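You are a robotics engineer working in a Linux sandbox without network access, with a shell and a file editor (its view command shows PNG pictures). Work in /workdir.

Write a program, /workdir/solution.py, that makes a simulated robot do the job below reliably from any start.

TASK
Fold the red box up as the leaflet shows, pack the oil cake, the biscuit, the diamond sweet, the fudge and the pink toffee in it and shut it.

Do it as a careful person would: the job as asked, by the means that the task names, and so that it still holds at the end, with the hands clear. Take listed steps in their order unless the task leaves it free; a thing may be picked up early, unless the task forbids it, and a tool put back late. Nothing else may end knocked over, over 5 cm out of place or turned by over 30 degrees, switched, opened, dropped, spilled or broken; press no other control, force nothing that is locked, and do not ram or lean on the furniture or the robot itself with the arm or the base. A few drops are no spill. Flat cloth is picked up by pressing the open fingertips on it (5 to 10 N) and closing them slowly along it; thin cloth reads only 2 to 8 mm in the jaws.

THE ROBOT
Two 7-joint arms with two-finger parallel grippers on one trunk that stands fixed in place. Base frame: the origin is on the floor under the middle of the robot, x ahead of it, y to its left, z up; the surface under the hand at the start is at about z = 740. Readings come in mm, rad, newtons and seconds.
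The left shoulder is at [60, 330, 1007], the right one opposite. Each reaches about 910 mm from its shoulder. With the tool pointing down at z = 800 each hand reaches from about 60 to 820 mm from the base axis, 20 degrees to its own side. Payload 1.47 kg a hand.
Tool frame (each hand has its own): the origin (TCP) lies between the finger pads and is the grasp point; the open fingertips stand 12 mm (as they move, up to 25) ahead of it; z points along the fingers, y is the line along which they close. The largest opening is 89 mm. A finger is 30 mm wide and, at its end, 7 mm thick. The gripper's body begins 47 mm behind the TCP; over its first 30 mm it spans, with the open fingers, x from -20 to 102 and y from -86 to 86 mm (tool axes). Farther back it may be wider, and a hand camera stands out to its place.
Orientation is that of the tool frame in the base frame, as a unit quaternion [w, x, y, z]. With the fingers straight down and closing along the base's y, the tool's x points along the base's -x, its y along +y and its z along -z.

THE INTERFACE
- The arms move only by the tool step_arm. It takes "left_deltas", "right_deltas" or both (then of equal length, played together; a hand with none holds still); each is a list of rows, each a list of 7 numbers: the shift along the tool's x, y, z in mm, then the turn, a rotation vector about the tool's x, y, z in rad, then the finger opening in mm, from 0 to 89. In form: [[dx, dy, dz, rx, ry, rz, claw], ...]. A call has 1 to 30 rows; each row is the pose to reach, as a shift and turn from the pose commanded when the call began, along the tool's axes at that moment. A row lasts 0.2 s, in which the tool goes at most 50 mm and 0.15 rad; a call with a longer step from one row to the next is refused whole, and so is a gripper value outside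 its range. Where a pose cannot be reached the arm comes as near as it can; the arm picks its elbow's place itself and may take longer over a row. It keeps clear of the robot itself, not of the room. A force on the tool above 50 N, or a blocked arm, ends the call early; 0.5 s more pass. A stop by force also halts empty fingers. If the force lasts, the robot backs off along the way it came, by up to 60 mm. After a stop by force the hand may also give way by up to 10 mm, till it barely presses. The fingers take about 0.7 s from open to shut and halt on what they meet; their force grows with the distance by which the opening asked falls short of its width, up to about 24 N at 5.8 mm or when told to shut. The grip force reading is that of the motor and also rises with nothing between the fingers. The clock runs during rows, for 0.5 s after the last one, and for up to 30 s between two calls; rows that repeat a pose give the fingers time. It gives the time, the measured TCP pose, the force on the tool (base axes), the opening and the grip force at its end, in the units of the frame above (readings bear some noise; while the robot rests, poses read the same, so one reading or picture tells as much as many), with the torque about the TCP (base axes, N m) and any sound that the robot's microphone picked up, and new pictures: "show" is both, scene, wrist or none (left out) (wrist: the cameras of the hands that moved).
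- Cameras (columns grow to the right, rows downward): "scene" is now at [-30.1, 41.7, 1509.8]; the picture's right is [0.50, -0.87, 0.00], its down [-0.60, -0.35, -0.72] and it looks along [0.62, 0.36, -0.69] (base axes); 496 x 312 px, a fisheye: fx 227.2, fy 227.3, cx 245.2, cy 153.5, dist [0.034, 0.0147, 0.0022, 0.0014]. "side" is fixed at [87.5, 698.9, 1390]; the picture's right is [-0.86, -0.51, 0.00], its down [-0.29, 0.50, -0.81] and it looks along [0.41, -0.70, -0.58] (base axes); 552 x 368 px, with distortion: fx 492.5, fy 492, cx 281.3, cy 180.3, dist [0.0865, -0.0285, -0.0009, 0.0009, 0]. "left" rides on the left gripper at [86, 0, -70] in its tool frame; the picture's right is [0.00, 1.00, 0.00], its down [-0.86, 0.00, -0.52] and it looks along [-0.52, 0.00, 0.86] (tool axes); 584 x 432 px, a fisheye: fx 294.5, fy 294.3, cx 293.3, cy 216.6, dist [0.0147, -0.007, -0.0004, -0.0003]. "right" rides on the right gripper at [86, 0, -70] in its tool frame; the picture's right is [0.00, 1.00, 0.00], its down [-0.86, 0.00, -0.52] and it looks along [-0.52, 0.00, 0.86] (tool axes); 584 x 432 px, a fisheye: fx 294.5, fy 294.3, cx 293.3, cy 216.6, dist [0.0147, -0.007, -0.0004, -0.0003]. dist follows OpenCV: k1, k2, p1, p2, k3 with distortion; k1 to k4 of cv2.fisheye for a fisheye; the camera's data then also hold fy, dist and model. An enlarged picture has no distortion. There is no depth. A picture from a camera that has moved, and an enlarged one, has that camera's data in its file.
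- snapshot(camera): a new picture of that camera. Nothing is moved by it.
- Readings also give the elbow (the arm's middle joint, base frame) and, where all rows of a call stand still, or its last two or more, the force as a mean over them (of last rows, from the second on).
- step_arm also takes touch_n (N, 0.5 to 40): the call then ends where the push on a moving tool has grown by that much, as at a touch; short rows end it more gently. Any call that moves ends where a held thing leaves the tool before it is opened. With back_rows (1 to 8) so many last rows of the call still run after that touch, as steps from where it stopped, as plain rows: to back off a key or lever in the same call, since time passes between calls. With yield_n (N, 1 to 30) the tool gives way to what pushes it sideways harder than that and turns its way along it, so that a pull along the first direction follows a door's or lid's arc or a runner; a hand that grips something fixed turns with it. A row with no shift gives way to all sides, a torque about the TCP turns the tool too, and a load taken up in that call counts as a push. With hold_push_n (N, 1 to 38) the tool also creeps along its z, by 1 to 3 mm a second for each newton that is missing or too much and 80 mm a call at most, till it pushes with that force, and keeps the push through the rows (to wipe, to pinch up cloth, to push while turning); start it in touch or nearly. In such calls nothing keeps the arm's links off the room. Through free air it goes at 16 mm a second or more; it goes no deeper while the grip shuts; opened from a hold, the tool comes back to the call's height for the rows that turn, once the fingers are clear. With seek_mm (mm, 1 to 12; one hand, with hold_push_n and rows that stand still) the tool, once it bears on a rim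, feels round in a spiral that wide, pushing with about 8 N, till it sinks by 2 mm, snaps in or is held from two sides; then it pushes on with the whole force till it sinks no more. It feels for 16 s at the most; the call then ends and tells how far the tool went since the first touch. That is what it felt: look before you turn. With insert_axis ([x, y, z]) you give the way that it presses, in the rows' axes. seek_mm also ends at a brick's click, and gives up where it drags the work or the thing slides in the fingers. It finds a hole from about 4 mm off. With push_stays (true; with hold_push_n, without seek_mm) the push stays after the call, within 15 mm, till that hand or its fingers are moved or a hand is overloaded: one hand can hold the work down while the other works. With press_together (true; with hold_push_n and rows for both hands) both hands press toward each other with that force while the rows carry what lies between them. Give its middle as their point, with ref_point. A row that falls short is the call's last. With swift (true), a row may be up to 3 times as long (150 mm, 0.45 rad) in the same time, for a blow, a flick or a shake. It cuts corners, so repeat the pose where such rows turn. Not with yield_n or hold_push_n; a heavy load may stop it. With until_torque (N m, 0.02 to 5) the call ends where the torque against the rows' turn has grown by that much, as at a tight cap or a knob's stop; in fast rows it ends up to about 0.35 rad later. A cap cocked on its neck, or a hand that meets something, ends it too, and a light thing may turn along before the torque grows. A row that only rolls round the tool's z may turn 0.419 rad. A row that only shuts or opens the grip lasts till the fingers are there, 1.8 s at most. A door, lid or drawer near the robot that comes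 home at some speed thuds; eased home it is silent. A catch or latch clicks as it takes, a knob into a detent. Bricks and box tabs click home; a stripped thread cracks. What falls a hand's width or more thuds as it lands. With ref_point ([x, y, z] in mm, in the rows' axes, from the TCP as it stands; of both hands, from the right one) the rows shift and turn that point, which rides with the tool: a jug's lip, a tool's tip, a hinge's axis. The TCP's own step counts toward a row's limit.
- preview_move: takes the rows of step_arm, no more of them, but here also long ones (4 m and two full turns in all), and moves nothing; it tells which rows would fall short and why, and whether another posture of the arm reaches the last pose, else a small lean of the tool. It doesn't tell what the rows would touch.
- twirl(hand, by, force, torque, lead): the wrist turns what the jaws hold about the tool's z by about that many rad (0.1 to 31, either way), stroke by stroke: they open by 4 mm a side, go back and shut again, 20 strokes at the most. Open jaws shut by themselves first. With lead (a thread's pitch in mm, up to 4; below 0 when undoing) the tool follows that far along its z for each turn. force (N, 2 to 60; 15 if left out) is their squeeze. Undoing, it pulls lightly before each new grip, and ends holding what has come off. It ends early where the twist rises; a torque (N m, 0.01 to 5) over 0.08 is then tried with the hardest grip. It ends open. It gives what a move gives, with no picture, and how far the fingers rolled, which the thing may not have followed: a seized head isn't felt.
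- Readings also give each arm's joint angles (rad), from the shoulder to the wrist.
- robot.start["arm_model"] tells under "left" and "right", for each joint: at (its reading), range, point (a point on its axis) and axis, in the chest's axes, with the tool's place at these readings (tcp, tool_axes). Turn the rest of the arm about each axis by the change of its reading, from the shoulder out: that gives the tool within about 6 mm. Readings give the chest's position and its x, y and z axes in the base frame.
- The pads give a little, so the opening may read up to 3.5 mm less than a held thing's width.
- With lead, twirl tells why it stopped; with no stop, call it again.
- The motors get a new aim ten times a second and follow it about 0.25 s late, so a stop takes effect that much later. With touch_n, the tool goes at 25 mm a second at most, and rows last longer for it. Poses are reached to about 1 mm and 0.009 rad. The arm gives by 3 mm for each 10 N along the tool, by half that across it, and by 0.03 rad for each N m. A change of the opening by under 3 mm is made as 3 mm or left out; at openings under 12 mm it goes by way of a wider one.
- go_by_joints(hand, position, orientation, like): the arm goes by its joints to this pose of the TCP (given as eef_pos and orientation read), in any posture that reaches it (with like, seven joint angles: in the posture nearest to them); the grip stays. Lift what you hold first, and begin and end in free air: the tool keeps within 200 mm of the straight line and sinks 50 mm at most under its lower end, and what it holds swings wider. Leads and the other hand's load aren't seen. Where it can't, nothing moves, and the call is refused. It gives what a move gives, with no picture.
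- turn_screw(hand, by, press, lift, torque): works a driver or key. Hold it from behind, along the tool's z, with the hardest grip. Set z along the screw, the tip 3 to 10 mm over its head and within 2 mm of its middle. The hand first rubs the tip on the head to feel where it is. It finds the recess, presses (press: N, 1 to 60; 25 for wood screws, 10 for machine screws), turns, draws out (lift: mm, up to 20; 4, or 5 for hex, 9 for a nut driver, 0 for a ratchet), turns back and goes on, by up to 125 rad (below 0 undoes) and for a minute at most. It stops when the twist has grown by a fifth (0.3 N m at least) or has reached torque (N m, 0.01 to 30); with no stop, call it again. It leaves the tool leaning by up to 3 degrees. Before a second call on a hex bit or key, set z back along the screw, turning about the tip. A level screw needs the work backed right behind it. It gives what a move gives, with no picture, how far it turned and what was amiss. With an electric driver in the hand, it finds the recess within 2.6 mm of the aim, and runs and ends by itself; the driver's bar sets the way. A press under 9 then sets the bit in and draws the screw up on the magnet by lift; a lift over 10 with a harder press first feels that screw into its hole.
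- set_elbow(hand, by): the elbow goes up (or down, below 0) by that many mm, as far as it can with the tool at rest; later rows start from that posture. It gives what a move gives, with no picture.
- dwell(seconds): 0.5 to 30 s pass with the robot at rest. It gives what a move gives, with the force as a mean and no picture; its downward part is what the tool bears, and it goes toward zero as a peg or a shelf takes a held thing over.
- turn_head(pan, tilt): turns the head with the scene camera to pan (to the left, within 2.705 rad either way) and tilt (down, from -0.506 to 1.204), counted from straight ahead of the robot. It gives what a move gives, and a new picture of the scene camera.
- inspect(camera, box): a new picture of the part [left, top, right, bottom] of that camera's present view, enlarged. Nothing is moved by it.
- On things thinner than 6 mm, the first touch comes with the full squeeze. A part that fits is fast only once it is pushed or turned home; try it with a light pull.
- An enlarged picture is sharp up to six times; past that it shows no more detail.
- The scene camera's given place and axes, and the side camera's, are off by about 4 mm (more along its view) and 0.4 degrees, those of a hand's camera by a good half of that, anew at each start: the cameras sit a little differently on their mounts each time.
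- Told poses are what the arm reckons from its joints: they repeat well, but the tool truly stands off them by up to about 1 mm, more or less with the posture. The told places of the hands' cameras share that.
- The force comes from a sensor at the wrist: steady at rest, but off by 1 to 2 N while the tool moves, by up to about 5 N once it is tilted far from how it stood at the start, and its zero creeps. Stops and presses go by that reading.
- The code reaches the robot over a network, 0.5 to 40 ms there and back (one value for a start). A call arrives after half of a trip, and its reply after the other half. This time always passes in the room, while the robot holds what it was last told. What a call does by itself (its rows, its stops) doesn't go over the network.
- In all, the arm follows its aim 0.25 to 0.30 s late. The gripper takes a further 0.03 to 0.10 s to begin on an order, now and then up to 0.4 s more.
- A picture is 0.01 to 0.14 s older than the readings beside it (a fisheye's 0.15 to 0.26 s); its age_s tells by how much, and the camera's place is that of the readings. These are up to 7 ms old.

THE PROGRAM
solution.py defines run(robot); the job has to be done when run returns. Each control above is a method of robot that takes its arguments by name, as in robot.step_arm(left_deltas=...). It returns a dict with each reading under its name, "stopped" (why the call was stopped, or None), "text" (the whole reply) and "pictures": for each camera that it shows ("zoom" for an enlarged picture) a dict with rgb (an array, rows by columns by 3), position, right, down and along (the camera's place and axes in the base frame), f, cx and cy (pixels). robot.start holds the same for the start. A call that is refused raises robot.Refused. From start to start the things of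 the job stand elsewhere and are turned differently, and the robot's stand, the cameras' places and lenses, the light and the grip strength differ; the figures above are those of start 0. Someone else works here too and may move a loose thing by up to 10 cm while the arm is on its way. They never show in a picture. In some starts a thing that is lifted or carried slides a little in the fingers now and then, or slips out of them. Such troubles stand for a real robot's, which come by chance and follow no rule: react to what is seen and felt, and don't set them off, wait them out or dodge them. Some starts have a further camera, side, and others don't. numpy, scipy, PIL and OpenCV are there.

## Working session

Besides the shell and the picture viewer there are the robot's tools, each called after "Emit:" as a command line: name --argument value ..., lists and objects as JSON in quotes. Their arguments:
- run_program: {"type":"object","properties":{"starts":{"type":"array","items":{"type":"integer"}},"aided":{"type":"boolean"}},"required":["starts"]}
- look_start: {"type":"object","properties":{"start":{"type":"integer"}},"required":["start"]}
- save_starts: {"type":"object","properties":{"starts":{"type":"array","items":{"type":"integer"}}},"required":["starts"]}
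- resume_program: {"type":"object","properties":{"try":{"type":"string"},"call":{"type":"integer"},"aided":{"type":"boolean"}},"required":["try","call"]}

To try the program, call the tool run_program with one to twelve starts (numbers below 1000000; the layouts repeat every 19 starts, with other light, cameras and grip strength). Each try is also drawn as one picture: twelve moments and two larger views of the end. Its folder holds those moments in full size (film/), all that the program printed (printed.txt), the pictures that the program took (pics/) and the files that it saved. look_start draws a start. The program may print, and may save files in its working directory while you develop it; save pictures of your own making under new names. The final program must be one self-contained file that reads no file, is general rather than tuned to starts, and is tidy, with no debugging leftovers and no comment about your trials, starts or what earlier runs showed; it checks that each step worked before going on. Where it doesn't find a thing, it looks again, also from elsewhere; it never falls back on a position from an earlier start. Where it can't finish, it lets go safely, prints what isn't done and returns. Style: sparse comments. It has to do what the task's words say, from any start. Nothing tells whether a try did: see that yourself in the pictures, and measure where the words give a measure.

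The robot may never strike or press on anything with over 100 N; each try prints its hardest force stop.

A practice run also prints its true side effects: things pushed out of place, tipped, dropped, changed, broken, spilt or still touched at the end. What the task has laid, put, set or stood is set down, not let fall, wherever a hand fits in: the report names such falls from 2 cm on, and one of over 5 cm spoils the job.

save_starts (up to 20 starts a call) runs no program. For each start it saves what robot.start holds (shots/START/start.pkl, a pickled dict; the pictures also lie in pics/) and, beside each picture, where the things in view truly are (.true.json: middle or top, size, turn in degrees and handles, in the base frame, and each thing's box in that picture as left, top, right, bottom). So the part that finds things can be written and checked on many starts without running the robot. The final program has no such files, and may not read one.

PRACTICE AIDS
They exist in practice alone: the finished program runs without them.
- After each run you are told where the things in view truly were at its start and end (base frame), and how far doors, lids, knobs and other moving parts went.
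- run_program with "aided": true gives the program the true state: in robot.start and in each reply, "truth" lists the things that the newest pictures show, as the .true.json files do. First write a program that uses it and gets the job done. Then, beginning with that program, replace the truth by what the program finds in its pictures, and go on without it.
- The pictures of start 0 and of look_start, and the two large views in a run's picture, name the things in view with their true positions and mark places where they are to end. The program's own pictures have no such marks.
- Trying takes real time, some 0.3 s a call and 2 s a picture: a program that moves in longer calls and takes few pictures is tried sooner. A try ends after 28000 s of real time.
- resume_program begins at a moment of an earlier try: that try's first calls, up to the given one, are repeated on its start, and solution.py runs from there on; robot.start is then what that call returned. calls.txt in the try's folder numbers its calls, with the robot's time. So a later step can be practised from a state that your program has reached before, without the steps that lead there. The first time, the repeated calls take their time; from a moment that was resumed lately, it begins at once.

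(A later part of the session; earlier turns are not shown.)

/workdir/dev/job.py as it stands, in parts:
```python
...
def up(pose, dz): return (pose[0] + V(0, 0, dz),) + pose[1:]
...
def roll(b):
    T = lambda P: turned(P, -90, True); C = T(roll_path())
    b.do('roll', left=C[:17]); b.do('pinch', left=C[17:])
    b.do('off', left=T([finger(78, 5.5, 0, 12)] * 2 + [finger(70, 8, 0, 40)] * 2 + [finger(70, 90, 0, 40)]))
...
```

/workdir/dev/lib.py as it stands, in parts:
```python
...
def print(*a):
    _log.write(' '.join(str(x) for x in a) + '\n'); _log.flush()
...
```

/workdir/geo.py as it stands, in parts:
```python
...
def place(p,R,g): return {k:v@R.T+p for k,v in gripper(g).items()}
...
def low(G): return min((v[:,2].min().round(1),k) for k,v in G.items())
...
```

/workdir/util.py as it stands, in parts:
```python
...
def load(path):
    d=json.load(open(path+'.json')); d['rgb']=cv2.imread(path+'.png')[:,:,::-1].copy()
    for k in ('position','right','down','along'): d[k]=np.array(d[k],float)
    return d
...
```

Emit:
run_program --starts '[100,101,102,103,104,105]' --aided true

```text
start 100: the program ran to its end; ended at 121 s after 100 calls; force stops 0; side effects: kavum was dropped, not set down; oil cake was let fall 7 cm into its place; picture: runs/042_start100/film.png
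truly, at the start (base frame, mm): red box middle [357.0, -36.0, 741.0], turned -169.0 degrees; oil cake middle [502.0, 185.0, 762.0], turned -90.0 degrees; red box inside top [357.0, -38.0, 743.0], turned -169.0 degrees; biscuit middle [542.0, 257.0, 756.0], turned -90.0 degrees; diamond sweet middle [584.0, 186.0, 756.0], turned -82.0 degrees; fudge middle [624.0, 258.0, 758.0], turned -6.0 degrees; pink toffee middle [666.0, 187.0, 757.0], turned -97.0 degrees; red box left side middle [461.0, -16.0, 741.0], turned to -0.0 degrees (shut 90.0, open 0.0); red box left back ear middle [481.0, -120.0, 741.0], turned to 0.0 degrees (shut 90.0, open 0.0); red box back wall middle [377.0, -141.0, 741.0], turned to -0.0 degrees (shut 90.0, open 0.0); red box left front ear middle [441.0, 90.0, 741.0], turned to -0.0 degrees (shut 90.0, open 0.0); red box front wall middle [337.0, 69.0, 741.0], turned to -0.0 degrees (shut 90.0, open 0.0); red box left lid wing middle [491.0, -225.0, 741.0], turned to 0.0 degrees (shut 90.0, open 0.0); red box wall top middle [331.0, 97.0, 741.0], turned to -0.0 degrees (shut 90.0, open 0.0); red box lid middle [396.0, -241.0, 741.0], turned to 0.0 degrees (shut 90.0, open 0.0); red box right side middle [252.0, -56.0, 741.0], turned to -0.0 degrees (shut 90.0, open 0.0)
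truly, at the end (base frame, mm): red box middle [357.0, -36.0, 741.0], turned -169.0 degrees; oil cake middle [310.0, -21.0, 757.0], turned -88.0 degrees; red box inside top [357.0, -38.0, 743.0], turned -169.0 degrees; biscuit middle [390.0, -69.0, 751.0], turned -90.0 degrees; diamond sweet middle [359.0, -7.0, 751.0], turned -82.0 degrees; fudge middle [332.0, -79.0, 753.0], turned -6.0 degrees; pink toffee middle [400.0, -1.0, 752.0], turned -97.0 degrees; red box left side middle [461.0, -16.0, 742.0], turned to 0.0 degrees (shut 90.0, open 0.0); red box front wall middle [337.0, 69.0, 742.0], turned to 0.0 degrees (shut 90.0, open 0.0); red box left front ear middle [441.0, 90.0, 742.0], turned to 0.0 degrees (shut 90.0, open 0.0); red box wall top middle [331.0, 97.0, 742.0], turned to -0.0 degrees (shut 90.0, open 0.0); red box back wall middle [377.0, -141.0, 741.0], turned to 0.0 degrees (shut 90.0, open 0.0); red box left back ear middle [481.0, -120.0, 742.0], turned to 0.0 degrees (shut 90.0, open 0.0); red box inner wall middle [326.0, 124.0, 742.0], turned to -0.0 degrees (shut 90.0, open 0.0); red box right side middle [252.0, -56.0, 742.0], turned to 0.0 degrees (shut 90.0, open 0.0); red box right front ear middle [232.0, 49.0, 742.0], turned to 0.0 degrees (shut 90.0, open 0.0)
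truly, parts that move: red box left side turns from 90 (shut) to 0 (open) degrees: -0 at the start, -0 to -0 on the way, 0 at the end; red box left back ear turns from 90 (shut) to 0 (open) degrees: 0 at the start, 0 to 0 on the way, 0 at the end; red box back wall turns from 90 (shut) to 0 (open) degrees: -0 at the start, -0 to -0 on the way, 0 at the end; red box left front ear turns from 90 (shut) to 0 (open) degrees: -0 at the start, -0 to -0 on the way, 0 at the end; red box front wall turns from 90 (shut) to 0 (open) degrees: -0 at the start, -0 to -0 on the way, 0 at the end; red box left lid wing turns from 90 (shut) to 0 (open) degrees: 0 at the start, 0 to 0 on the way, 0 at the end; red box wall top turns from 90 (shut) to 0 (open) degrees: -0 at the start, -0 to -0 on the way, -0 at the end; red box lid turns from 90 (shut) to 0 (open) degrees: 0 at the start, 0 to 0 on the way, -0 at the end

start 101: the program ran to its end; ended at 112 s after 94 calls; force stops 0; side effects: none; picture: runs/042_start101/film.png
truly, at the start (base frame, mm): red box middle [463.0, -124.0, 741.0], turned -152.0 degrees; oil cake middle [393.0, 113.0, 762.0], turned -87.0 degrees; red box inside top [464.0, -126.0, 743.0], turned -152.0 degrees; biscuit middle [430.0, 187.0, 756.0], turned -87.0 degrees; diamond sweet middle [475.0, 118.0, 756.0], turned -79.0 degrees; fudge middle [512.0, 192.0, 758.0], turned -3.0 degrees; pink toffee middle [557.0, 123.0, 757.0], turned -94.0 degrees; cotton wick middle [395.0, 302.0, 757.0], turned 90.0 degrees; cotton wick middle [445.0, 302.0, 757.0], turned 90.0 degrees; leaf-lined board middle [473.0, 154.0, 744.0], turned -87.0 degrees; cotton wick middle [345.0, 302.0, 757.0], turned 90.0 degrees; cotton wick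 middle [495.0, 302.0, 757.0], turned 90.0 degrees; red box right side middle [369.0, -174.0, 741.0], turned to -0.0 degrees (shut 90.0, open 0.0); cotton wick middle [545.0, 302.0, 757.0], turned 90.0 degrees; oil cup middle [392.0, 374.0, 751.0], turned 90.0 degrees; red box back wall middle [513.0, -218.0, 741.0], turned to -0.0 degrees (shut 90.0, open 0.0)
truly, at the end (base frame, mm): red box middle [464.0, -125.0, 741.0], turned -152.0 degrees; oil cake middle [416.0, -121.0, 757.0], turned -87.0 degrees; red box inside top [465.0, -127.0, 743.0], turned -152.0 degrees; biscuit middle [507.0, -123.0, 751.0], turned -86.0 degrees; diamond sweet middle [457.0, -95.0, 751.0], turned -79.0 degrees; fudge middle [451.0, -121.0, 770.0], turned -3.0 degrees; pink toffee middle [495.0, -79.0, 752.0], turned -94.0 degrees; red box left side middle [558.0, -75.0, 742.0], turned to 0.0 degrees (shut 90.0, open 0.0); red box front wall middle [414.0, -31.0, 742.0], turned to 0.0 degrees (shut 90.0, open 0.0); red box left front ear middle [507.0, 20.0, 742.0], turned to 0.0 degrees (shut 90.0, open 0.0); red box wall top middle [400.0, -6.0, 742.0], turned to -0.0 degrees (shut 90.0, open 0.0); red box back wall middle [514.0, -219.0, 742.0], turned to 0.0 degrees (shut 90.0, open 0.0); red box left back ear middle [608.0, -169.0, 742.0], turned to 0.0 degrees (shut 90.0, open 0.0); red box inner wall middle [387.0, 19.0, 742.0], turned to -0.0 degrees (shut 90.0, open 0.0); red box right side middle [370.0, -175.0, 742.0], turned to 0.0 degrees (shut 90.0, open 0.0); red box right front ear middle [319.0, -80.0, 742.0], turned to 0.0 degrees (shut 90.0, open 0.0)
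truly, parts that move: red box right side turns from 90 (shut) to 0 (open) degrees: -0 at the start, -0 to -0 on the way, 0 at the end; red box back wall turns from 90 (shut) to 0 (open) degrees: -0 at the start, -0 to -0 on the way, 0 at the end; red box right back ear turns from 90 (shut) to 0 (open) degrees: 0 at the start, 0 to 0 on the way, 0 at the end; red box left side turns from 90 (shut) to 0 (open) degrees: -0 at the start, -0 to -0 on the way, 0 at the end; red box left back ear turns from 90 (shut) to 0 (open) degrees: 0 at the start, 0 to 0 on the way, 0 at the end; red box front wall turns from 90 (shut) to 0 (open) degrees: -0 at the start, -0 to -0 on the way, 0 at the end; red box lid turns from 90 (shut) to 0 (open) degrees: 0 at the start, 0 to 0 on the way, 0 at the end; red box right lid wing turns from 90 (shut) to 0 (open) degrees: 0 at the start, 0 to 0 on the way, 0 at the end

start 102: the program ran to its end; ended at 116 s after 91 calls; force stops 0; side effects: none; picture: runs/042_start102/film.png
truly, at the start (base frame, mm): red box middle [514.0, -292.0, 741.0], turned 173.0 degrees; oil cake middle [599.0, 124.0, 762.0], turned 109.0 degrees; red box inside top [514.0, -294.0, 743.0], turned 173.0 degrees; biscuit middle [584.0, 43.0, 756.0], turned 109.0 degrees; diamond sweet middle [521.0, 97.0, 756.0], turned 117.0 degrees; fudge middle [506.0, 16.0, 758.0], turned -167.0 degrees; pink toffee middle [444.0, 70.0, 757.0], turned 102.0 degrees; red box right side middle [408.0, -280.0, 741.0], turned to -0.0 degrees (shut 90.0, open 0.0); cotton wick middle [445.0, 202.0, 757.0], turned 90.0 degrees; cotton wick middle [495.0, 202.0, 757.0], turned 90.0 degrees; red box right front ear middle [420.0, -174.0, 741.0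], turned to -0.0 degrees (shut 90.0, open 0.0); red box front wall middle [526.0, -186.0, 741.0], turned to -0.0 degrees (shut 90.0, open 0.0); red box wall top middle [529.0, -158.0, 741.0], turned to -0.0 degrees (shut 90.0, open 0.0); cotton wick middle [545.0, 202.0, 757.0], turned 90.0 degrees; oil cup middle [492.0, 274.0, 751.0], turned 90.0 degrees; red box right back ear middle [396.0, -386.0, 741.0], turned to 0.0 degrees (shut 90.0, open 0.0)
truly, at the end (base frame, mm): red box middle [515.0, -293.0, 742.0], turned 173.0 degrees; oil cake middle [476.0, -121.0, 757.0], turned 109.0 degrees; red box inside top [515.0, -295.0, 743.0], turned 173.0 degrees; biscuit middle [533.0, -120.0, 751.0], turned 109.0 degrees; diamond sweet middle [527.0, -120.0, 767.0], turned 116.0 degrees; fudge middle [476.0, -120.0, 782.0], turned -167.0 degrees; pink toffee middle [571.0, -118.0, 760.0], turned 99.0 degrees; red box inner wall middle [534.0, -131.0, 741.0], turned to 0.2 degrees (shut 90.0, open 0.0); red box wall top middle [531.0, -159.0, 742.0], turned to -0.1 degrees (shut 90.0, open 0.0); red box front wall middle [528.0, -187.0, 742.0], turned to -0.1 degrees (shut 90.0, open 0.0); red box left front ear middle [634.0, -199.0, 742.0], turned to 0.0 degrees (shut 90.0, open 0.0); red box right front ear middle [422.0, -174.0, 742.0], turned to -0.0 degrees (shut 90.0, open 0.0); leaf-lined board middle [533.0, 63.0, 744.0], turned 109.0 degrees; red box left side middle [621.0, -306.0, 742.0], turned to -0.0 degrees (shut 90.0, open 0.0); red box right side middle [409.0, -281.0, 742.0], turned to 0.0 degrees (shut 90.0, open 0.0); red box right back ear middle [397.0, -386.0, 742.0], turned to 0.0 degrees (shut 90.0, open 0.0)
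truly, parts that move: red box right side turns from 90 (shut) to 0 (open) degrees: -0 at the start, -0 to -0 on the way, 0 at the end; red box right front ear turns from 90 (shut) to 0 (open) degrees: -0 at the start, -0 to -0 on the way, -0 at the end; red box front wall turns from 90 (shut) to 0 (open) degrees: -0 at the start, -0.3 to -0 on the way, -0.1 at the end; red box wall top turns from 90 (shut) to 0 (open) degrees: -0 at the start, -0.1 to -0 on the way, -0.1 at the end; red box right back ear turns from 90 (shut) to 0 (open) degrees: 0 at the start, 0 to 0 on the way, 0 at the end; red box back wall turns from 90 (shut) to 0 (open) degrees: -0 at the start, -0 to -0 on the way, -0 at the end; red box left side turns from 90 (shut) to 0 (open) degrees: -0 at the start, -0 to -0 on the way, -0 at the end; red box left back ear turns from 90 (shut) to 0 (open) degrees: 0 at the start, 0 to 0 on the way, 0 at the end

start 103: the program ran to its end; ended at 110 s after 92 calls; force stops 0; side effects: kavum broken; picture: runs/042_start103/film.png
truly, at the start (base frame, mm): red box middle [477.0, -192.0, 741.0], turned -124.0 degrees; oil cake middle [556.0, 83.0, 762.0], turned -104.0 degrees; red box inside top [479.0, -193.0, 743.0], turned -124.0 degrees; biscuit middle [614.0, 143.0, 756.0], turned -104.0 degrees; diamond sweet middle [636.0, 63.0, 756.0], turned -96.0 degrees; fudge middle [693.0, 123.0, 758.0], turned -20.0 degrees; pink toffee middle [715.0, 43.0, 757.0], turned -111.0 degrees; cotton wick middle [445.0, 252.0, 757.0], turned 90.0 degrees; cotton wick middle [395.0, 252.0, 757.0], turned 90.0 degrees; red box front wall middle [389.0, -132.0, 741.0], turned to -0.0 degrees (shut 90.0, open 0.0); cotton wick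 middle [495.0, 252.0, 757.0], turned 90.0 degrees; red box wall top middle [366.0, -116.0, 741.0], turned to -0.0 degrees (shut 90.0, open 0.0); red box inner wall middle [342.0, -100.0, 741.0], turned to 0.0 degrees (shut 90.0, open 0.0); red box left side middle [537.0, -104.0, 741.0], turned to -0.0 degrees (shut 90.0, open 0.0); red box left front ear middle [448.0, -43.0, 741.0], turned to -0.0 degrees (shut 90.0, open 0.0); red box right side middle [417.0, -280.0, 741.0], turned to -0.0 degrees (shut 90.0, open 0.0)
truly, at the end (base frame, mm): red box middle [478.0, -193.0, 741.0], turned -124.0 degrees; oil cake middle [428.0, -116.0, 752.0], turned -101.0 degrees; red box inside top [479.0, -193.0, 743.0], turned -124.0 degrees; biscuit middle [531.0, -124.0, 751.0], turned -113.0 degrees; diamond sweet middle [449.0, -102.0, 759.0], turned -96.0 degrees; fudge middle [491.0, -121.0, 762.0], turned -21.0 degrees; pink toffee middle [475.0, -117.0, 775.0], turned -111.0 degrees; red box left side middle [538.0, -104.0, 742.0], turned to 0.0 degrees (shut 90.0, open 0.0); red box left front ear middle [449.0, -44.0, 742.0], turned to 0.0 degrees (shut 90.0, open 0.0); red box front wall middle [390.0, -133.0, 742.0], turned to 0.0 degrees (shut 90.0, open 0.0); red box wall top middle [366.0, -117.0, 742.0], turned to -0.0 degrees (shut 90.0, open 0.0); red box inner wall middle [343.0, -101.0, 742.0], turned to -0.0 degrees (shut 90.0, open 0.0); red box left back ear middle [626.0, -164.0, 742.0], turned to 0.0 degrees (shut 90.0, open 0.0); red box back wall middle [566.0, -252.0, 742.0], turned to 0.0 degrees (shut 90.0, open 0.0); red box right side middle [418.0, -281.0, 741.0], turned to 0.0 degrees (shut 90.0, open 0.0); red box right front ear middle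 [329.0, -220.0, 742.0], turned to 0.0 degrees (shut 90.0, open 0.0)
truly, parts that move: red box front wall turns from 90 (shut) to 0 (open) degrees: -0 at the start, -0 to -0 on the way, 0 at the end; red box wall top turns from 90 (shut) to 0 (open) degrees: -0 at the start, -0 to -0 on the way, -0 at the end; red box inner wall turns from 90 (shut) to 0 (open) degrees: 0 at the start, 0 to 0 on the way, -0 at the end; red box left side turns from 90 (shut) to 0 (open) degrees: -0 at the start, -0 to -0 on the way, 0 at the end; red box left front ear turns from 90 (shut) to 0 (open) degrees: -0 at the start, -0 to -0 on the way, 0 at the end; red box right side turns from 90 (shut) to 0 (open) degrees: -0 at the start, -0 to -0 on the way, 0 at the end; red box back wall turns from 90 (shut) to 0 (open) degrees: -0 at the start, -0 to -0 on the way, 0 at the end; red box right back ear turns from 90 (shut) to 0 (open) degrees: 0 at the start, 0 to 0.1 on the way, 0.1 at the end

start 104: the program ran to its end; ended at 124 s after 107 calls; force stops 0; side effects: none; picture: runs/042_start104/film.png
truly, at the start (base frame, mm): red box middle [417.0, -115.0, 741.0], turned -110.0 degrees; oil cake middle [445.0, 86.0, 762.0], turned -101.0 degrees; red box inside top [419.0, -116.0, 743.0], turned -110.0 degrees; biscuit middle [499.0, 149.0, 756.0], turned -101.0 degrees; diamond sweet middle [525.0, 71.0, 756.0], turned -93.0 degrees; fudge middle [579.0, 134.0, 758.0], turned -17.0 degrees; pink toffee middle [606.0, 55.0, 757.0], turned -108.0 degrees; red box right side middle [381.0, -216.0, 741.0], turned to -0.0 degrees (shut 90.0, open 0.0); red box back wall middle [518.0, -152.0, 741.0], turned to -0.0 degrees (shut 90.0, open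 0.0); red box right back ear middle [481.0, -252.0, 741.0], turned to 0.0 degrees (shut 90.0, open 0.0); red box front wall middle [317.0, -79.0, 741.0], turned to -0.0 degrees (shut 90.0, open 0.0); red box right front ear middle [280.0, -179.0, 741.0], turned to -0.0 degrees (shut 90.0, open 0.0); cotton wick middle [445.0, 252.0, 757.0], turned 90.0 degrees; red box left side middle [453.0, -15.0, 741.0], turned to -0.0 degrees (shut 90.0, open 0.0); cotton wick middle [395.0, 252.0, 757.0], turned 90.0 degrees; cotton wick middle [495.0, 252.0, 757.0], turned 90.0 degrees
truly, at the end (base frame, mm): red box middle [417.0, -116.0, 741.0], turned -110.0 degrees; oil cake middle [385.0, -120.0, 757.0], turned -102.0 degrees; red box inside top [419.0, -116.0, 743.0], turned -110.0 degrees; biscuit middle [463.0, -105.0, 751.0], turned -102.0 degrees; diamond sweet middle [481.0, 152.0, 756.0], turned -96.0 degrees; fudge middle [431.0, -145.0, 758.0], turned -25.0 degrees; pink toffee middle [410.0, -63.0, 752.0], turned -108.0 degrees; red box left side middle [454.0, -15.0, 742.0], turned to 0.0 degrees (shut 90.0, open 0.0); red box front wall middle [317.0, -79.0, 741.0], turned to 0.0 degrees (shut 90.0, open 0.0); red box left front ear middle [353.0, 21.0, 742.0], turned to 0.0 degrees (shut 90.0, open 0.0); red box wall top middle [290.0, -70.0, 742.0], turned to -0.0 degrees (shut 90.0, open 0.0); red box back wall middle [518.0, -152.0, 742.0], turned to 0.0 degrees (shut 90.0, open 0.0); red box left back ear middle [554.0, -52.0, 742.0], turned to 0.0 degrees (shut 90.0, open 0.0); red box inner wall middle [264.0, -60.0, 742.0], turned to -0.0 degrees (shut 90.0, open 0.0); red box right side middle [381.0, -216.0, 742.0], turned to 0.0 degrees (shut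 90.0, open 0.0); red box right front ear middle [280.0, -179.0, 742.0], turned to 0.0 degrees (shut 90.0, open 0.0)
truly, parts that move: red box right side turns from 90 (shut) to 0 (open) degrees: -0 at the start, -0 to -0 on the way, 0 at the end; red box back wall turns from 90 (shut) to 0 (open) degrees: -0 at the start, -0 to -0 on the way, 0 at the end; red box right back ear turns from 90 (shut) to 0 (open) degrees: 0 at the start, 0 to 0 on the way, 0 at the end; red box front wall turns from 90 (shut) to 0 (open) degrees: -0 at the start, -0 to -0 on the way, 0 at the end; red box right front ear turns from 90 (shut) to 0 (open) degrees: -0 at the start, -0 to -0 on the way, 0 at the end; red box left side turns from 90 (shut) to 0 (open) degrees: -0 at the start, -0 to -0 on the way, 0 at the end; red box left back ear turns from 90 (shut) to 0 (open) degrees: 0 at the start, 0 to 0 on the way, 0 at the end; red box wall top turns from 90 (shut) to 0 (open) degrees: -0 at the start, -0 to -0 on the way, -0 at the end

start 105: the program ran to its end; ended at 123 s after 96 calls; force stops 0; side effects: none; picture: runs/042_start105/film.png
truly, at the start (base frame, mm): red box middle [451.0, -76.0, 741.0], turned -124.0 degrees; oil cake middle [757.0, 173.0, 762.0], turned 92.0 degrees; red box inside top [452.0, -77.0, 743.0], turned -124.0 degrees; biscuit middle [718.0, 100.0, 756.0], turned 92.0 degrees; diamond sweet middle [675.0, 171.0, 756.0], turned 100.0 degrees; fudge middle [636.0, 98.0, 758.0], turned 176.0 degrees; pink toffee middle [593.0, 168.0, 757.0], turned 85.0 degrees; red box right side middle [391.0, -165.0, 741.0], turned to -0.0 degrees (shut 90.0, open 0.0); red box right back ear middle [479.0, -224.0, 741.0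], turned to 0.0 degrees (shut 90.0, open 0.0); red box back wall middle [539.0, -136.0, 741.0], turned to -0.0 degrees (shut 90.0, open 0.0); red box right front ear middle [302.0, -104.0, 741.0], turned to -0.0 degrees (shut 90.0, open 0.0); red box front wall middle [362.0, -17.0, 741.0], turned to -0.0 degrees (shut 90.0, open 0.0); red box left side middle [510.0, 12.0, 741.0], turned to -0.0 degrees (shut 90.0, open 0.0); red box wall top middle [339.0, -1.0, 741.0], turned to -0.0 degrees (shut 90.0, open 0.0); red box right lid wing middle [572.0, -274.0, 741.0], turned to 0.0 degrees (shut 90.0, open 0.0); red box left back ear middle [598.0, -47.0, 741.0], turned to 0.0 degrees (shut 90.0, open 0.0)
truly, at the end (base frame, mm): red box middle [451.0, -77.0, 741.0], turned -124.0 degrees; oil cake middle [413.0, -100.0, 757.0], turned 92.0 degrees; red box inside top [452.0, -77.0, 743.0], turned -124.0 degrees; biscuit middle [497.0, -77.0, 751.0], turned 92.0 degrees; diamond sweet middle [431.0, -57.0, 751.0], turned 99.0 degrees; fudge middle [462.0, -120.0, 753.0], turned 176.0 degrees; pink toffee middle [458.0, -21.0, 752.0], turned 88.0 degrees; red box left side middle [511.0, 12.0, 742.0], turned to 0.0 degrees (shut 90.0, open 0.0); red box front wall middle [362.0, -17.0, 742.0], turned to 0.0 degrees (shut 90.0, open 0.0); red box left front ear middle [421.0, 72.0, 742.0], turned to 0.0 degrees (shut 90.0, open 0.0); red box wall top middle [339.0, -1.0, 742.0], turned to -0.0 degrees (shut 90.0, open 0.0); red box back wall middle [539.0, -136.0, 742.0], turned to 0.0 degrees (shut 90.0, open 0.0); red box left back ear middle [599.0, -48.0, 742.0], turned to 0.0 degrees (shut 90.0, open 0.0); red box inner wall middle [316.0, 15.0, 742.0],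 turned to -0.0 degrees (shut 90.0, open 0.0); red box right side middle [391.0, -165.0, 742.0], turned to 0.0 degrees (shut 90.0, open 0.0); red box right front ear middle [302.0, -105.0, 742.0], turned to 0.0 degrees (shut 90.0, open 0.0)
truly, parts that move: red box right side turns from 90 (shut) to 0 (open) degrees: -0 at the start, -0 to -0 on the way, 0 at the end; red box right back ear turns from 90 (shut) to 0 (open) degrees: 0 at the start, 0 to 0 on the way, 0 at the end; red box back wall turns from 90 (shut) to 0 (open) degrees: -0 at the start, -0 to -0 on the way, 0 at the end; red box right front ear turns from 90 (shut) to 0 (open) degrees: -0 at the start, -0 to -0 on the way, 0 at the end; red box front wall turns from 90 (shut) to 0 (open) degrees: -0 at the start, -0 to -0 on the way, 0 at the end; red box left side turns from 90 (shut) to 0 (open) degrees: -0 at the start, -0 to -0 on the way, 0 at the end; red box wall top turns from 90 (shut) to 0 (open) degrees: -0 at the start, -0 to -0 on the way, -0 at the end; red box right lid wing turns from 90 (shut) to 0 (open) degrees: 0 at the start, 0 to 0 on the way, 0 at the end
```

```bash
cd /workdir; for r in $(ls -d runs/* | tail -6); do echo $r; cat $r/printed.txt $r/log.txt | grep -v 'moved carry' | cut -c1-200 | tr '\n' ';' | sed -E 's/ +/ /g'; echo; done
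```

```text
runs/042_start100
oil cake 5 38.4 2.1 43.9; 0.5 43.9 ; z -0.2 [-0.15 0.36 59.21] 0; moved over biscuit oil cake [312. -25. 828.] [311. -21. 757.] -89.0 0;biscuit 0 47.3 2.8 49.0; 2.6 49.0 ; z -0.1 [ 1.21 -0.47 -17.41] 0;diamond sweet 0 30.1 4.3 32.0; 4.6 32.0 ; z -0.6 [ -0.32 -0.99 -19.3 ] 0;fudge 1 27.5 3.4 29.5; 4.2 29.5 ; z 0.2 [ 1.51 -1.17 -17.5 ] 0;pink toffee 1 31.6 3.9 33.5; 3.5 33.5 ; z -0.4 [ -0.14 0.13 -18.06] 0;
runs/042_start101
 (left the tool); (left the tool); (left the tool);oil cake 3 40.5 2.6 41.5; 2.3 41.5 ; z -0.4 [ 1. 0. -11.79] 0;biscuit 0 47.3 3.6 48.7; 2.9 48.7 ; z 0.5 [ 0.09 0. -17.41] 0;diamond sweet 0 30.1 4.0 31.9; 4.1 31.9 ; z 5.2 [ -0.45 -0.36 -19.3 ] 0;fudge 0 28.3 4.6 29.4; 4.5 29.4 ; z 14.3 [ 1.12 -1. -0.5 ] 0;pink toffee 0 32.3 4.7 33.5; 4.6 33.5 ; z 13.6 [ -0.06 0.04 -18.06] 0;
runs/042_start102
oil cake 3 41.1 3.0 40.5; 2.9 40.5 ; z 0.1 [ -0.63 0. -11.79] 0;biscuit 0 47.3 5.7 48.8; 6.0 48.8 ; z -0.3 [ -0.18 0. -17.41] 0;diamond sweet 0 30.1 5.5 31.5; 5.6 31.5 ; z 13.6 [ 1.53 0. -3.3 ] 0;fudge 0 28.3 3.9 29.5; 4.0 29.5 ; z 13.4 [ 0.13 0. 11.5 ] 0;pink toffee 0 32.3 3.3 33.5; 3.0 33.5 ; z 15.5 [ 4.2 2. -10.06] 36;
runs/042_start103
 (left the tool);oil cake 3 40.7 3.0 40.5; 2.5 40.5 ; z 0.2 [ 1.24 0. -10.79] 0;biscuit 0 47.3 4.1 48.9; 3.7 48.9 ; z -0.9 [ 0.52 1. -17.41] 0;diamond sweet 0 30.1 4.6 32.1; 4.8 32.1 ; moved put diamond sweet oil cake [ 439. -120. 758.] [ 437. -119. 752.] -104.0 0; z 12.9 [ 3.57 5. -11.3 ] 34;fudge 0 28.3 3.6 29.5; 3.1 29.5 ; moved put fudge oil cake [ 437. -119. 752.] [ 428. -116. 752.] -101.0 0; moved put fudge diamond sweet [ 461. -115. 759.] [ 451. -107. 759.] -88.0 34; z 13.5 [ 0.17 -1. -5.5 ] 25;pink toffee 0 32.3 3.5 33.6; 3.6 33.6 ; moved put pink toffee biscuit [ 524. -120. 751.] [ 531. -124.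 751.] -113.0 0; moved put pink toffee diamond sweet [ 451. -107. 759.] [ 449. -102. 759.] -96.0 33; z 12.6 [-8.85 3. 4.94] 29;
runs/042_start104
 (left the tool);oil cake 4 40.0 3.1 40.5; 2.5 40.5 ; z 0.6 [ 0.22 0. -11.79] 0;biscuit 0 47.3 4.3 48.9; 4.0 48.9 ; z -0.7 [ 0.74 -0.5 -17.41] 0;diamond sweet 5 22.0 0.0 27.5; 0.0 27.5 ; z 10.5 [ 88.51 249.56 -14.3 ] 0;fudge 1 27.5 4.7 29.7; 4.7 29.7 ; z 13.9 [ -8.2 -25. -12.5] 90;pink toffee 0 32.3 3.2 33.5; 3.0 33.5 ; z 7.3 [ 0.67 -1.94 -18.06] 0;
runs/042_start105
 (left the tool);oil cake 4 40.3 3.0 40.8; 2.4 40.8 ; z -0.3 [ 1.24 1.19 -11.79] 0;biscuit 0 47.3 3.6 48.9; 3.8 48.9 ; z -1.0 [ 0.52 -0.48 -17.41] 0;diamond sweet 0 30.1 5.5 32.0; 5.4 31.7 ; z 4.3 [ -0.43 -0.85 -19.3 ] 0;fudge 0 28.3 3.4 29.6; 2.7 29.6 ; z 0.0 [ 0.17 0. -17.5 ] 0;pink toffee 1 31.6 4.7 33.5; 4.9 33.5 ; z 14.0 [ 1.15 -0.16 -18.06] 0;
```

```bash
cd /workdir && python3 - <<'E'
import pickle,cv2,numpy as np
rows=[]
for s in (100,103,105):
    d=pickle.load(open(f'runs/042_start{s}/data.pkl','rb'))
    ims=[cv2.resize(x[1]['rgb'],(292,216)) for x in d[1:7]]
    rows.append(np.hstack(ims))
print({k:v for k,v in d[1][1].items() if k!='rgb'})
cv2.imwrite('v/b.png',np.vstack(rows)[:,:,::-1])
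E
```

```text
{'position': array([ 375.5, -110.5, 1079.5]), 'right': array([-4.e-04,  1.e+00, -5.e-04]), 'down': array([8.563e-01, 5.000e-04, 5.165e-01]), 'along': array([ 5.165e-01, -3.000e-04, -8.563e-01]), 'f': 294.5, 'cx': 293.3, 'cy': 216.6, 'fy': 294.3, 'dist': array([ 0.0147, -0.007 , -0.0004, -0.0003]), 'model': 'fisheye', 'age_s': 0.24}
```

View /workdir/v/b.png

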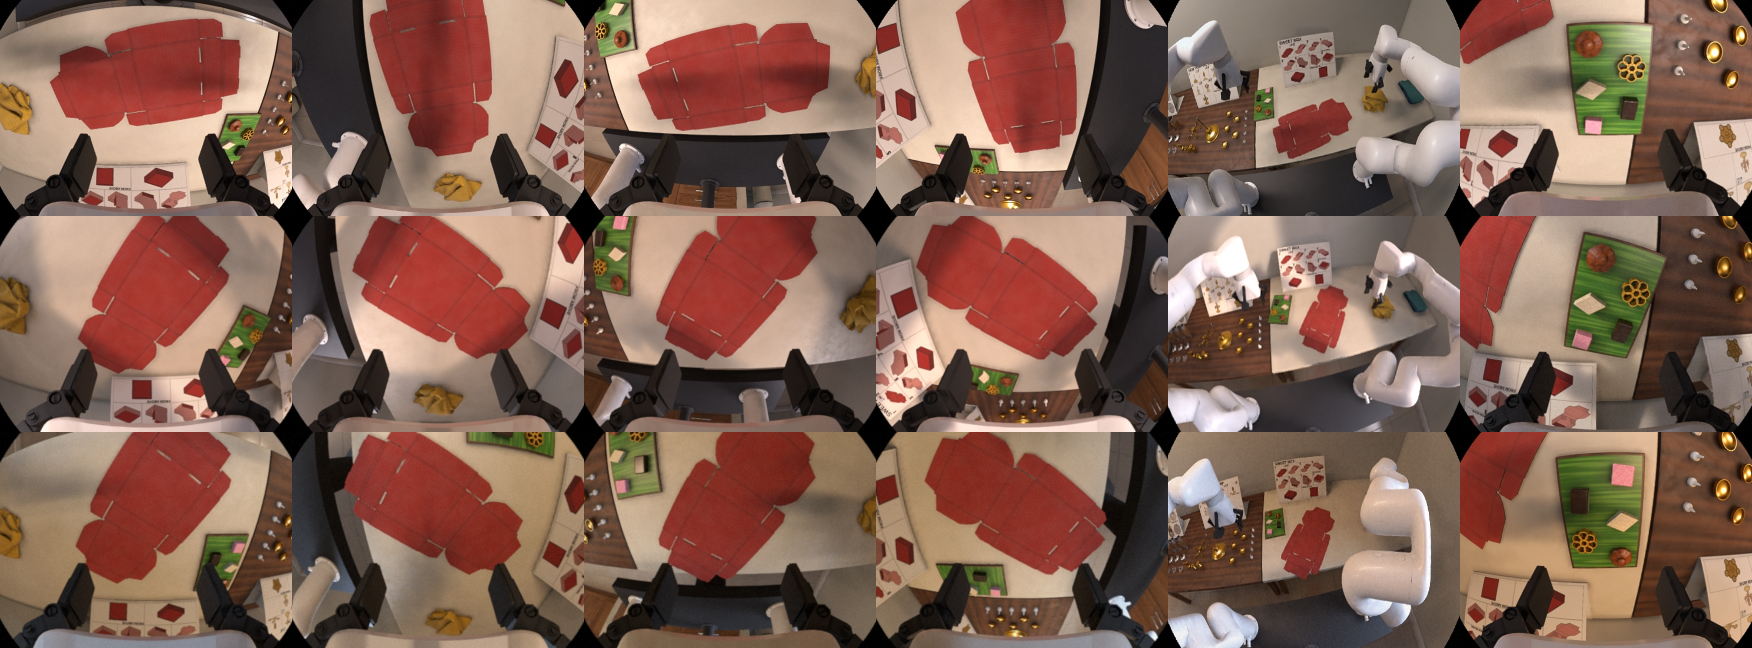

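```bash
mkdir -p /workdir/src && cd /workdir && cat > src/1_model.py <<'E'
"""Folds the red mailer box, packs the five sweets in it and shuts it.

Box frame: origin on the table under the middle of the box's floor, +y toward the lid, z up.
A pose is (position, rotation, finger opening). Lengths are in mm, angles in degrees.
"""
import re

import cv2
import numpy as np
from scipy.optimize import least_squares
from scipy.spatial.transform import Rotation

TABLE = 740.0
DOWN = np.diag([-1.0, 1.0, -1.0])
ACROSS = np.array([[0, 1, 0], [1, 0, 0], [0, 0, -1.0]])


class Unfinished(Exception):
    pass


def vec(*values):
    return np.array(values, float)


def spin(rotvec):
    return Rotation.from_rotvec(np.radians(rotvec)).as_matrix()


def rx(a):
    return spin([a, 0, 0])


def ry(a):
    return spin([0, a, 0])


def rz(a):
    return spin([0, 0, a])


def wrap(a, middle=0.0):
    return (a - middle + 180) % 360 - 180 + middle


# ---------------------------------------------------------------- the card

def mirrored(half):
    return half + [(-x, y) for x, y in half[::-1]]


# name: (parent, point on the crease, axis of the fold, outline in the flat blank)
PANELS = {
    'floor': (None, (0, -83), (1, 0), mirrored([(81.5, -81.5), (81.5, 81.5)])),
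    'back': ('floor', (0, 81.5), (1, 0), mirrored([(81.5, 81.5), (81.5, 131.5)])),
    'lid': ('back', (0, 131.5), (1, 0), mirrored([(77, 131.5), (77, 285)])),
    'tuck': ('lid', (0, 285), (1, 0), mirrored([(71, 285), (60, 326)])),
    'front': ('floor', (0, -81.5), (-1, 0), mirrored([(81.5, -131.2), (81.5, -81.5)])),
    'top': ('front', (0, -131.2), (-1, 0), mirrored([(79, -138), (79, -131.2)])),
    'inner': ('top', (0, -138), (-1, 0), mirrored([(76, -186), (79, -138)])),
}
for s in (1, -1):
    def sided(points):
        return [(s * x, y) for x, y in points][::s]
    PANELS['side', s] = ('floor', (81.5 * s, 0), (0, -s),
                         sided([(81.5, -78.5), (131.5, -78.5), (131.5, 78.5), (81.5, 78.5)]))
    PANELS['wing', s] = ('lid', (77 * s, 0), (0, -s),
                         sided([(77, 137), (93, 145), (107, 161), (118, 183), (118, 261), (77, 277)]))
    for e in (1, -1):
        PANELS['ear', s, e] = (('side', s), (0, 78 * e), (e, 0), sided(
            [(x, e * y) for x, y in ((85.5, 78), (130, 78), (130, 115), (121, 136), (85.5, 136))][::e]))


def frame(name, folds):
    """Rotation and shift that take a panel from the flat blank to where the folds put it."""
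    if name is None:
        return np.eye(3), np.zeros(3)
    parent, point, axis, _ = PANELS[name]
    rot, shift = frame(parent, folds)
    point, turn = vec(*point, 1.5), spin(vec(*axis, 0) * folds.get(name, 0))
    return rot @ turn, rot @ (point - turn @ point) + shift


def rim(outline, gap):
    """Points along an anticlockwise outline, with their outward normals."""
    points, normals = [], []
    for a, b in zip(np.array(outline, float), np.roll(outline, -1, 0)):
        length = np.linalg.norm(b - a)
        n = max(1, round(length / gap))
        points += [a + (b - a) * (i + 0.5) / n for i in range(n)]
        normals += [vec(b[1] - a[1], a[0] - b[0]) / length] * n
    return np.array(points), np.array(normals)


def placed(points, place):
    return points @ rz(place[2]).T + vec(place[0], place[1], TABLE)
E
cat > src/2_vision.py <<'E'


# ---------------------------------------------------------------- pictures

def project(pic, points, mount=np.zeros(6)):
    """Pixels of base-frame points in a fisheye picture; mount corrects the camera's place."""
    axes = np.array([pic['right'], pic['down'], pic['along']])
    q = ((points - pic['position']) @ axes.T - mount[:3]) @ spin(mount[3:])
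    r = np.hypot(q[..., 0], q[..., 1]) + 1e-9
    t = np.minimum(np.arctan2(r, q[..., 2]), 1.6)
    t = t * (1 + sum(k * t ** (2 * i + 2) for i, k in enumerate(pic['dist'])))
    return q[..., :2] * (t / r)[..., None] * vec(pic['f'], pic['fy']) + vec(pic['cx'], pic['cy'])


def sample(pic, pixels):
    pixels = pixels.astype(np.float32)
    return cv2.remap(pic['rgb'].astype(np.float32), pixels[..., 0], pixels[..., 1], cv2.INTER_LINEAR)


def grid(low, high, cell):
    x, y = np.meshgrid(np.arange(low[0], high[0], cell), np.arange(low[1], high[1], cell))
    return np.stack([x, y], -1).astype(float)


def top_view(pic, cells, height, mount=np.zeros(6)):
    return sample(pic, project(pic, np.dstack([cells, np.full(cells.shape[:2], TABLE + height)]), mount))


def is_red(rgb):
    r, g, b = np.moveaxis(rgb, -1, 0)
    return (r > 1.9 * g + 4) & (r > 1.9 * b) & (g < 1.4 * b + 8) & (r > 35)


def match_blank(pic):
    """Rough place (x, y, yaw) of the flat blank, and the share of it that was seen."""
    cell, half = 5, 70
    cells = grid((-200, -950), (1200, 750), cell)
    rgb = top_view(pic, cells, 3)
    votes = np.where(is_red(rgb), 1, -0.5 * (rgb[..., 1] > 60)).astype(np.float32)
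    best = (0, None)
    for yaw in range(0, 360, 3):
        shape = np.zeros((2 * half + 1,) * 2, np.float32)
        for *_, outline in PANELS.values():
            cv2.fillPoly(shape, [np.int32(np.round(np.array(outline) @ rz(yaw)[:2, :2].T / cell + half))], 1)
        _, score, _, (u, v) = cv2.minMaxLoc(cv2.matchTemplate(votes, shape / shape.sum(), cv2.TM_CCORR))
        if score > best[0]:
            best = (score, vec(*cells[v + half, u + half], wrap(yaw, 200)))
    return best[1], best[0]


def silhouette(pic, place, folds, mount):
    """Per panel, the points of its outline that stand out against the background, and their normals."""
    eye = (pic['position'] - vec(*place[:2], TABLE)) @ rz(place[2])
    mask, found = np.zeros(pic['rgb'].shape[:2], np.float32), {}
    for name, (*_, outline) in PANELS.items():
        rot, shift = frame(name, folds)
        face = 3.0 * ((eye - shift) @ rot[:, 2] > 1.5)

        def pixels(flat):
            return project(pic, placed(np.insert(flat, 2, face, 1) @ rot.T + shift, place), mount)
        cv2.fillPoly(mask, [np.int32(pixels(rim(outline, 2)[0]) * 8)], 1, shift=3)
        points, normals = rim(outline, 7)
        at = pixels(points)
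        out = (pixels(points + normals[:, ::-1] * vec(-1, 1)) - at)[:, ::-1] * vec(-1, 1)
        out *= np.sign((out * (pixels(points + normals) - at)).sum(1, keepdims=True) + 1e-9)
        found[name] = np.insert(points, 2, face, 1), at, out / np.linalg.norm(out, axis=1, keepdims=True)
    for name, (points, at, out) in found.items():
        probe = np.float32(at[:, None] + out[:, None] * vec(3, 6, 9)[:, None])
        clear = cv2.remap(mask, probe[..., 0], probe[..., 1], cv2.INTER_NEAREST, borderValue=1).max(1) == 0
        found[name] = points[clear], at[clear], out[clear]
    return {name: part for name, part in found.items() if len(part[0])}


def find_edges(pic, at, out, span):
    """How far along each normal the red card gives way to something lighter; nan where it doesn't."""
    steps = np.arange(-span - 3, span + 3.1, 0.5)
    rgb = sample(pic, at[:, None] + out[:, None] * steps[:, None])
    tint = rgb[..., 0] - rgb[..., 1]
    inner, outer = rgb[:, :-12], rgb[:, 12:]
    valid = is_red(inner) & ~is_red(outer) & (outer[..., 1] > 1.4 * inner[..., 1])
    drop = (tint[:, 4:-8] - tint[:, 8:-4]) * valid
    rows, best = np.arange(len(at))[:, None], drop.argmax(1)
    near = best[:, None] + np.arange(12)
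    slope = np.maximum(tint[rows, near] - tint[rows, near + 1], 0) ** 2 + 1e-6
    return np.where(drop.max(1) > 8, (slope * (steps[near] + 0.25)).sum(1) / slope.sum(1), np.nan)


def fit_card(pics, place, folds, mount, loose=(), calibrate=False, spans=(16, 8, 4, 3)):
    """Fits the card's place, the loose folds and, if asked, the camera's mount to the card's edges.

    Also gives, per panel, whether each point of its silhouette was found where it belongs.
    """
    def unpack(x):
        return x[:3], {**folds, **dict(zip(loose, x[3:]))}, x[-6:] if calibrate else mount

    def misses(x):
        where, angles, offset = unpack(x)
        frames = {name: frame(name, angles) for name in PANELS}
        errors = []
        for pic, parts, target, out in seen:
            points = np.vstack([part[0] @ frames[name][0].T + frames[name][1] for name, part in parts.items()])
            errors.append(((project(pic, placed(points, where), offset) - target) * out).sum(1))
        return np.concatenate(errors)

    first = x = np.r_[place, [folds.get(name, 0) for name in loose], mount if calibrate else []]
    doubt = np.r_[30, 30, 10, [15] * len(loose), [2, 2, 3, 0.3, 0.3, 0.3] if calibrate else []]
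    for span in spans:
        seen = []
        for pic in pics:
            parts = silhouette(pic, *unpack(x))
            if parts:
                at, out = (np.vstack([part[i] for part in parts.values()]) for i in (1, 2))
                seen.append((pic, parts, at + out * find_edges(pic, at, out, span)[:, None], out))
        if not seen:
            return *unpack(first), {}
        x = least_squares(lambda v: np.r_[np.nan_to_num(misses(v)), (v - first) / doubt], x,
                          loss='cauchy', f_scale=span / 4, x_scale=doubt, max_nfev=12).x
    hits, good = {}, iter(np.abs(misses(x)) < 2)
    for _, parts, _, _ in seen:
        for name, part in parts.items():
            hits.setdefault(name, []).extend(next(good) for _ in part[0])
    return *unpack(x), hits
E
cat > /tmp/t.py <<'E'
import pickle,time,os; os.chdir('/workdir')
exec(open('src/1_model.py').read()+open('src/2_vision.py').read())
np.set_printoptions(suppress=True,precision=1,linewidth=200)
res={}
for s in range(100,106):
    d=pickle.load(open(f'runs/042_start{s}/data.pkl','rb')); t=d[0][2]['red box']
    t0=time.time(); p,sc=match_blank(d[0][1]); t1=time.time()
    pics=[x[1] for x in d[1:5]]
    p2,_,m,h=fit_card(pics,p,{},np.zeros(6),calibrate=True,spans=(20,10,4,3))
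    print(s,t['centre'][:2],t['yaw']%360,p,round(sc,2),p2,m[:3],m[3:]*10,np.mean(sum(h.values(),[])).round(2),round(t1-t0,1),round(time.time()-t1,1))
    print('    ',*[fit_card([c],p2,{},m)[0]-p2 for c in pics],'| raw',*[fit_card([c],p2,{},m*0)[0]-p2 for c in pics[:2]])
    for c in pics:
        for n,(P,at,out) in silhouette(c,p2,{},m).items():
            e=find_edges(c,at,out,5); sc=np.linalg.norm(placed(P,p2)-c['position'],axis=1)/c['f']
            for q,v in zip(P,e*sc):
                if np.isfinite(v): res.setdefault((n if isinstance(n,str) else (n[0],)+n[2:],round(abs(q[0])),round(q[1])),[]).append(v)
last=None
for k in sorted(res,key=str):
    if len(res[k])<12: continue
    if k[0]!=last: print('\n',k[0],end=': '); last=k[0]
    print(f'{k[1]},{k[2]}:{np.median(res[k]):.1f}',end=' ')
E
python3 /tmp/t.py
```

```text
100 [357.0, -36.0] 191.0 [360. -35. 192.] 0.9 [356.4 -37.2 190.7] [-2.5  0.9 -0.1] [1.1 0.7 1. ] 0.99 0.2 0.5
     [-0.2 -0.5  0.1] [ 0.7 -1.1 -0.1] [-0.5  1.   0.1] [-0.   0.1  0. ] | raw [-0.3  1.2  0.1] [ 2.5 -1.  -0.1]
101 [463.0, -124.0] 208.0 [ 465. -115.  207.] 0.89 [ 464.2 -124.4  207.7] [-0.8  0.7 -3.8] [ 1.2 -0.3  0.4] 0.98 0.2 0.5
     [ 0.2 -0.5  0.3] [-0.1 -0.5  0.1] [ 0.7  0.7 -0.3] [-0.3  0.1 -0.1] | raw [1.6 1.  0.3] [ 1.2  0.1 -0.1]
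102 [514.0, -292.0] 173.0 [ 525. -295.  171.] 0.87 [ 513.6 -293.6  173. ] [-0.9 -0.9  2.8] [-2.   0.3  7.1] 0.99 0.2 0.6
     [ 0.1 -0.8  0. ] [-0.4  0.8  0.1] [ 0.5 -0.2 -0.2] [-0.5  1.1  0.1] | raw [-2.  -1.1  0.7] [-1.5  1.4  0.7]
103 [477.0, -192.0] 236.0 [ 485. -195.  237.] 0.87 [ 480.1 -192.8  234.7] [-0.9  0.8 -1.1] [-0.2  0.3  7.6] 0.95 0.2 0.6
     [ 1.1 -1.2  0.6] [-0.2  0.4 -0.3] [-0.3  0.7 -0.2] [-0.4 -0.5  0.2] | raw [-0.4 -2.8  1.4] [-1.8  1.3  0.4]
104 [417.0, -115.0] 250.0 [ 420. -110.  252.] 0.85 [ 417.5 -116.5  249.1] [0.3 0.2 2.4] [-1.7  1.5  0.6] 0.86 0.2 0.6
     [1.  1.1 0.9] [-0.8 -0.1  0.1] [ 0.2  0.1 -0.1] [ 0.3 -0.2 -0.1] | raw [-0.2 -0.   0.8] [-2.5  2.2  0.1]
105 [451.0, -76.0] 236.0 [455. -75. 237.] 0.85 [451.1 -76.5 235.7] [ 0.7  2.3 -2. ] [-0.7  1.2  0.4] 0.91 0.2 0.5
     [ 0.7 -0.3  0.1] [-0.3  0.3 -0.3] [-0.1 -0.   0.1] [-0.2 -0.3  0.1] | raw [-3.  -1.9  0.2] [-2.7  3.4 -0.4]

 inner: 10,-186:-0.2 17,-186:-0.2 24,-186:-0.1 3,-186:-0.3 31,-186:2.0 38,-186:2.2 45,-186:1.9 52,-186:2.0 59,-186:1.6 66,-186:-0.1 73,-186:-0.6 76,-183:-0.9 77,-169:-0.7 77,-176:-0.7 78,-148:-0.7 78,-155:-0.7 78,-162:-0.7 79,-141:-0.9 
 lid: 74,285:0.0 77,282:0.2 
 top: 79,-135:-1.5 
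 tuck: 0,326:0.2 14,326:0.4 21,326:0.3 28,326:0.4 35,326:0.3 42,326:0.3 49,326:0.4 56,326:0.3 61,323:0.0 63,316:0.3 65,309:0.4 66,302:0.5 68,295:0.6 7,326:0.4 70,288:0.7 
 ('ear', -1): 103,-136:1.2 110,-136:1.2 117,-136:0.8 122,-132:-0.7 126,-126:-0.1 128,-118:-0.1 130,-104:-0.8 130,-111:-0.8 130,-82:-0.7 130,-89:-0.9 130,-96:-0.9 89,-136:1.3 96,-136:1.2 
 ('ear', 1): 103,136:-0.2 110,136:-0.3 117,136:-0.4 122,132:-1.3 126,126:-0.9 128,118:-0.5 130,104:-0.7 130,111:-0.7 130,82:-0.7 130,89:-0.8 130,96:-0.7 96,136:-0.3 
 ('side',): 132,-11:-0.4 132,-18:-0.5 132,-25:-0.4 132,-32:-0.4 132,-39:-0.4 132,-4:-0.3 132,-46:-0.5 132,-54:-0.5 132,-61:-0.4 132,-68:-0.5 132,-75:-0.8 132,11:-0.4 132,18:-0.4 132,25:-0.3 132,32:-0.5 132,39:-0.3 132,4:-0.3 132,46:-0.4 132,54:-0.4 132,61:-0.4 132,68:-0.5 132,75:-0.5 
 ('wing',): 100,153:-0.1 101,268:1.0 105,158:-0.5 108,164:-0.8 108,265:0.9 111,169:-0.3 114,175:-0.2 115,262:0.8 117,180:-0.3 118,187:0.4 118,194:0.5 118,201:0.6 118,208:0.6 118,215:0.6 118,222:0.6 118,229:0.5 118,236:0.6 118,243:0.5 118,250:0.5 118,257:0.6 80,138:-0.6 80,276:1.0 87,273:1.1 94,270:1.0 95,148:-0.3 
```

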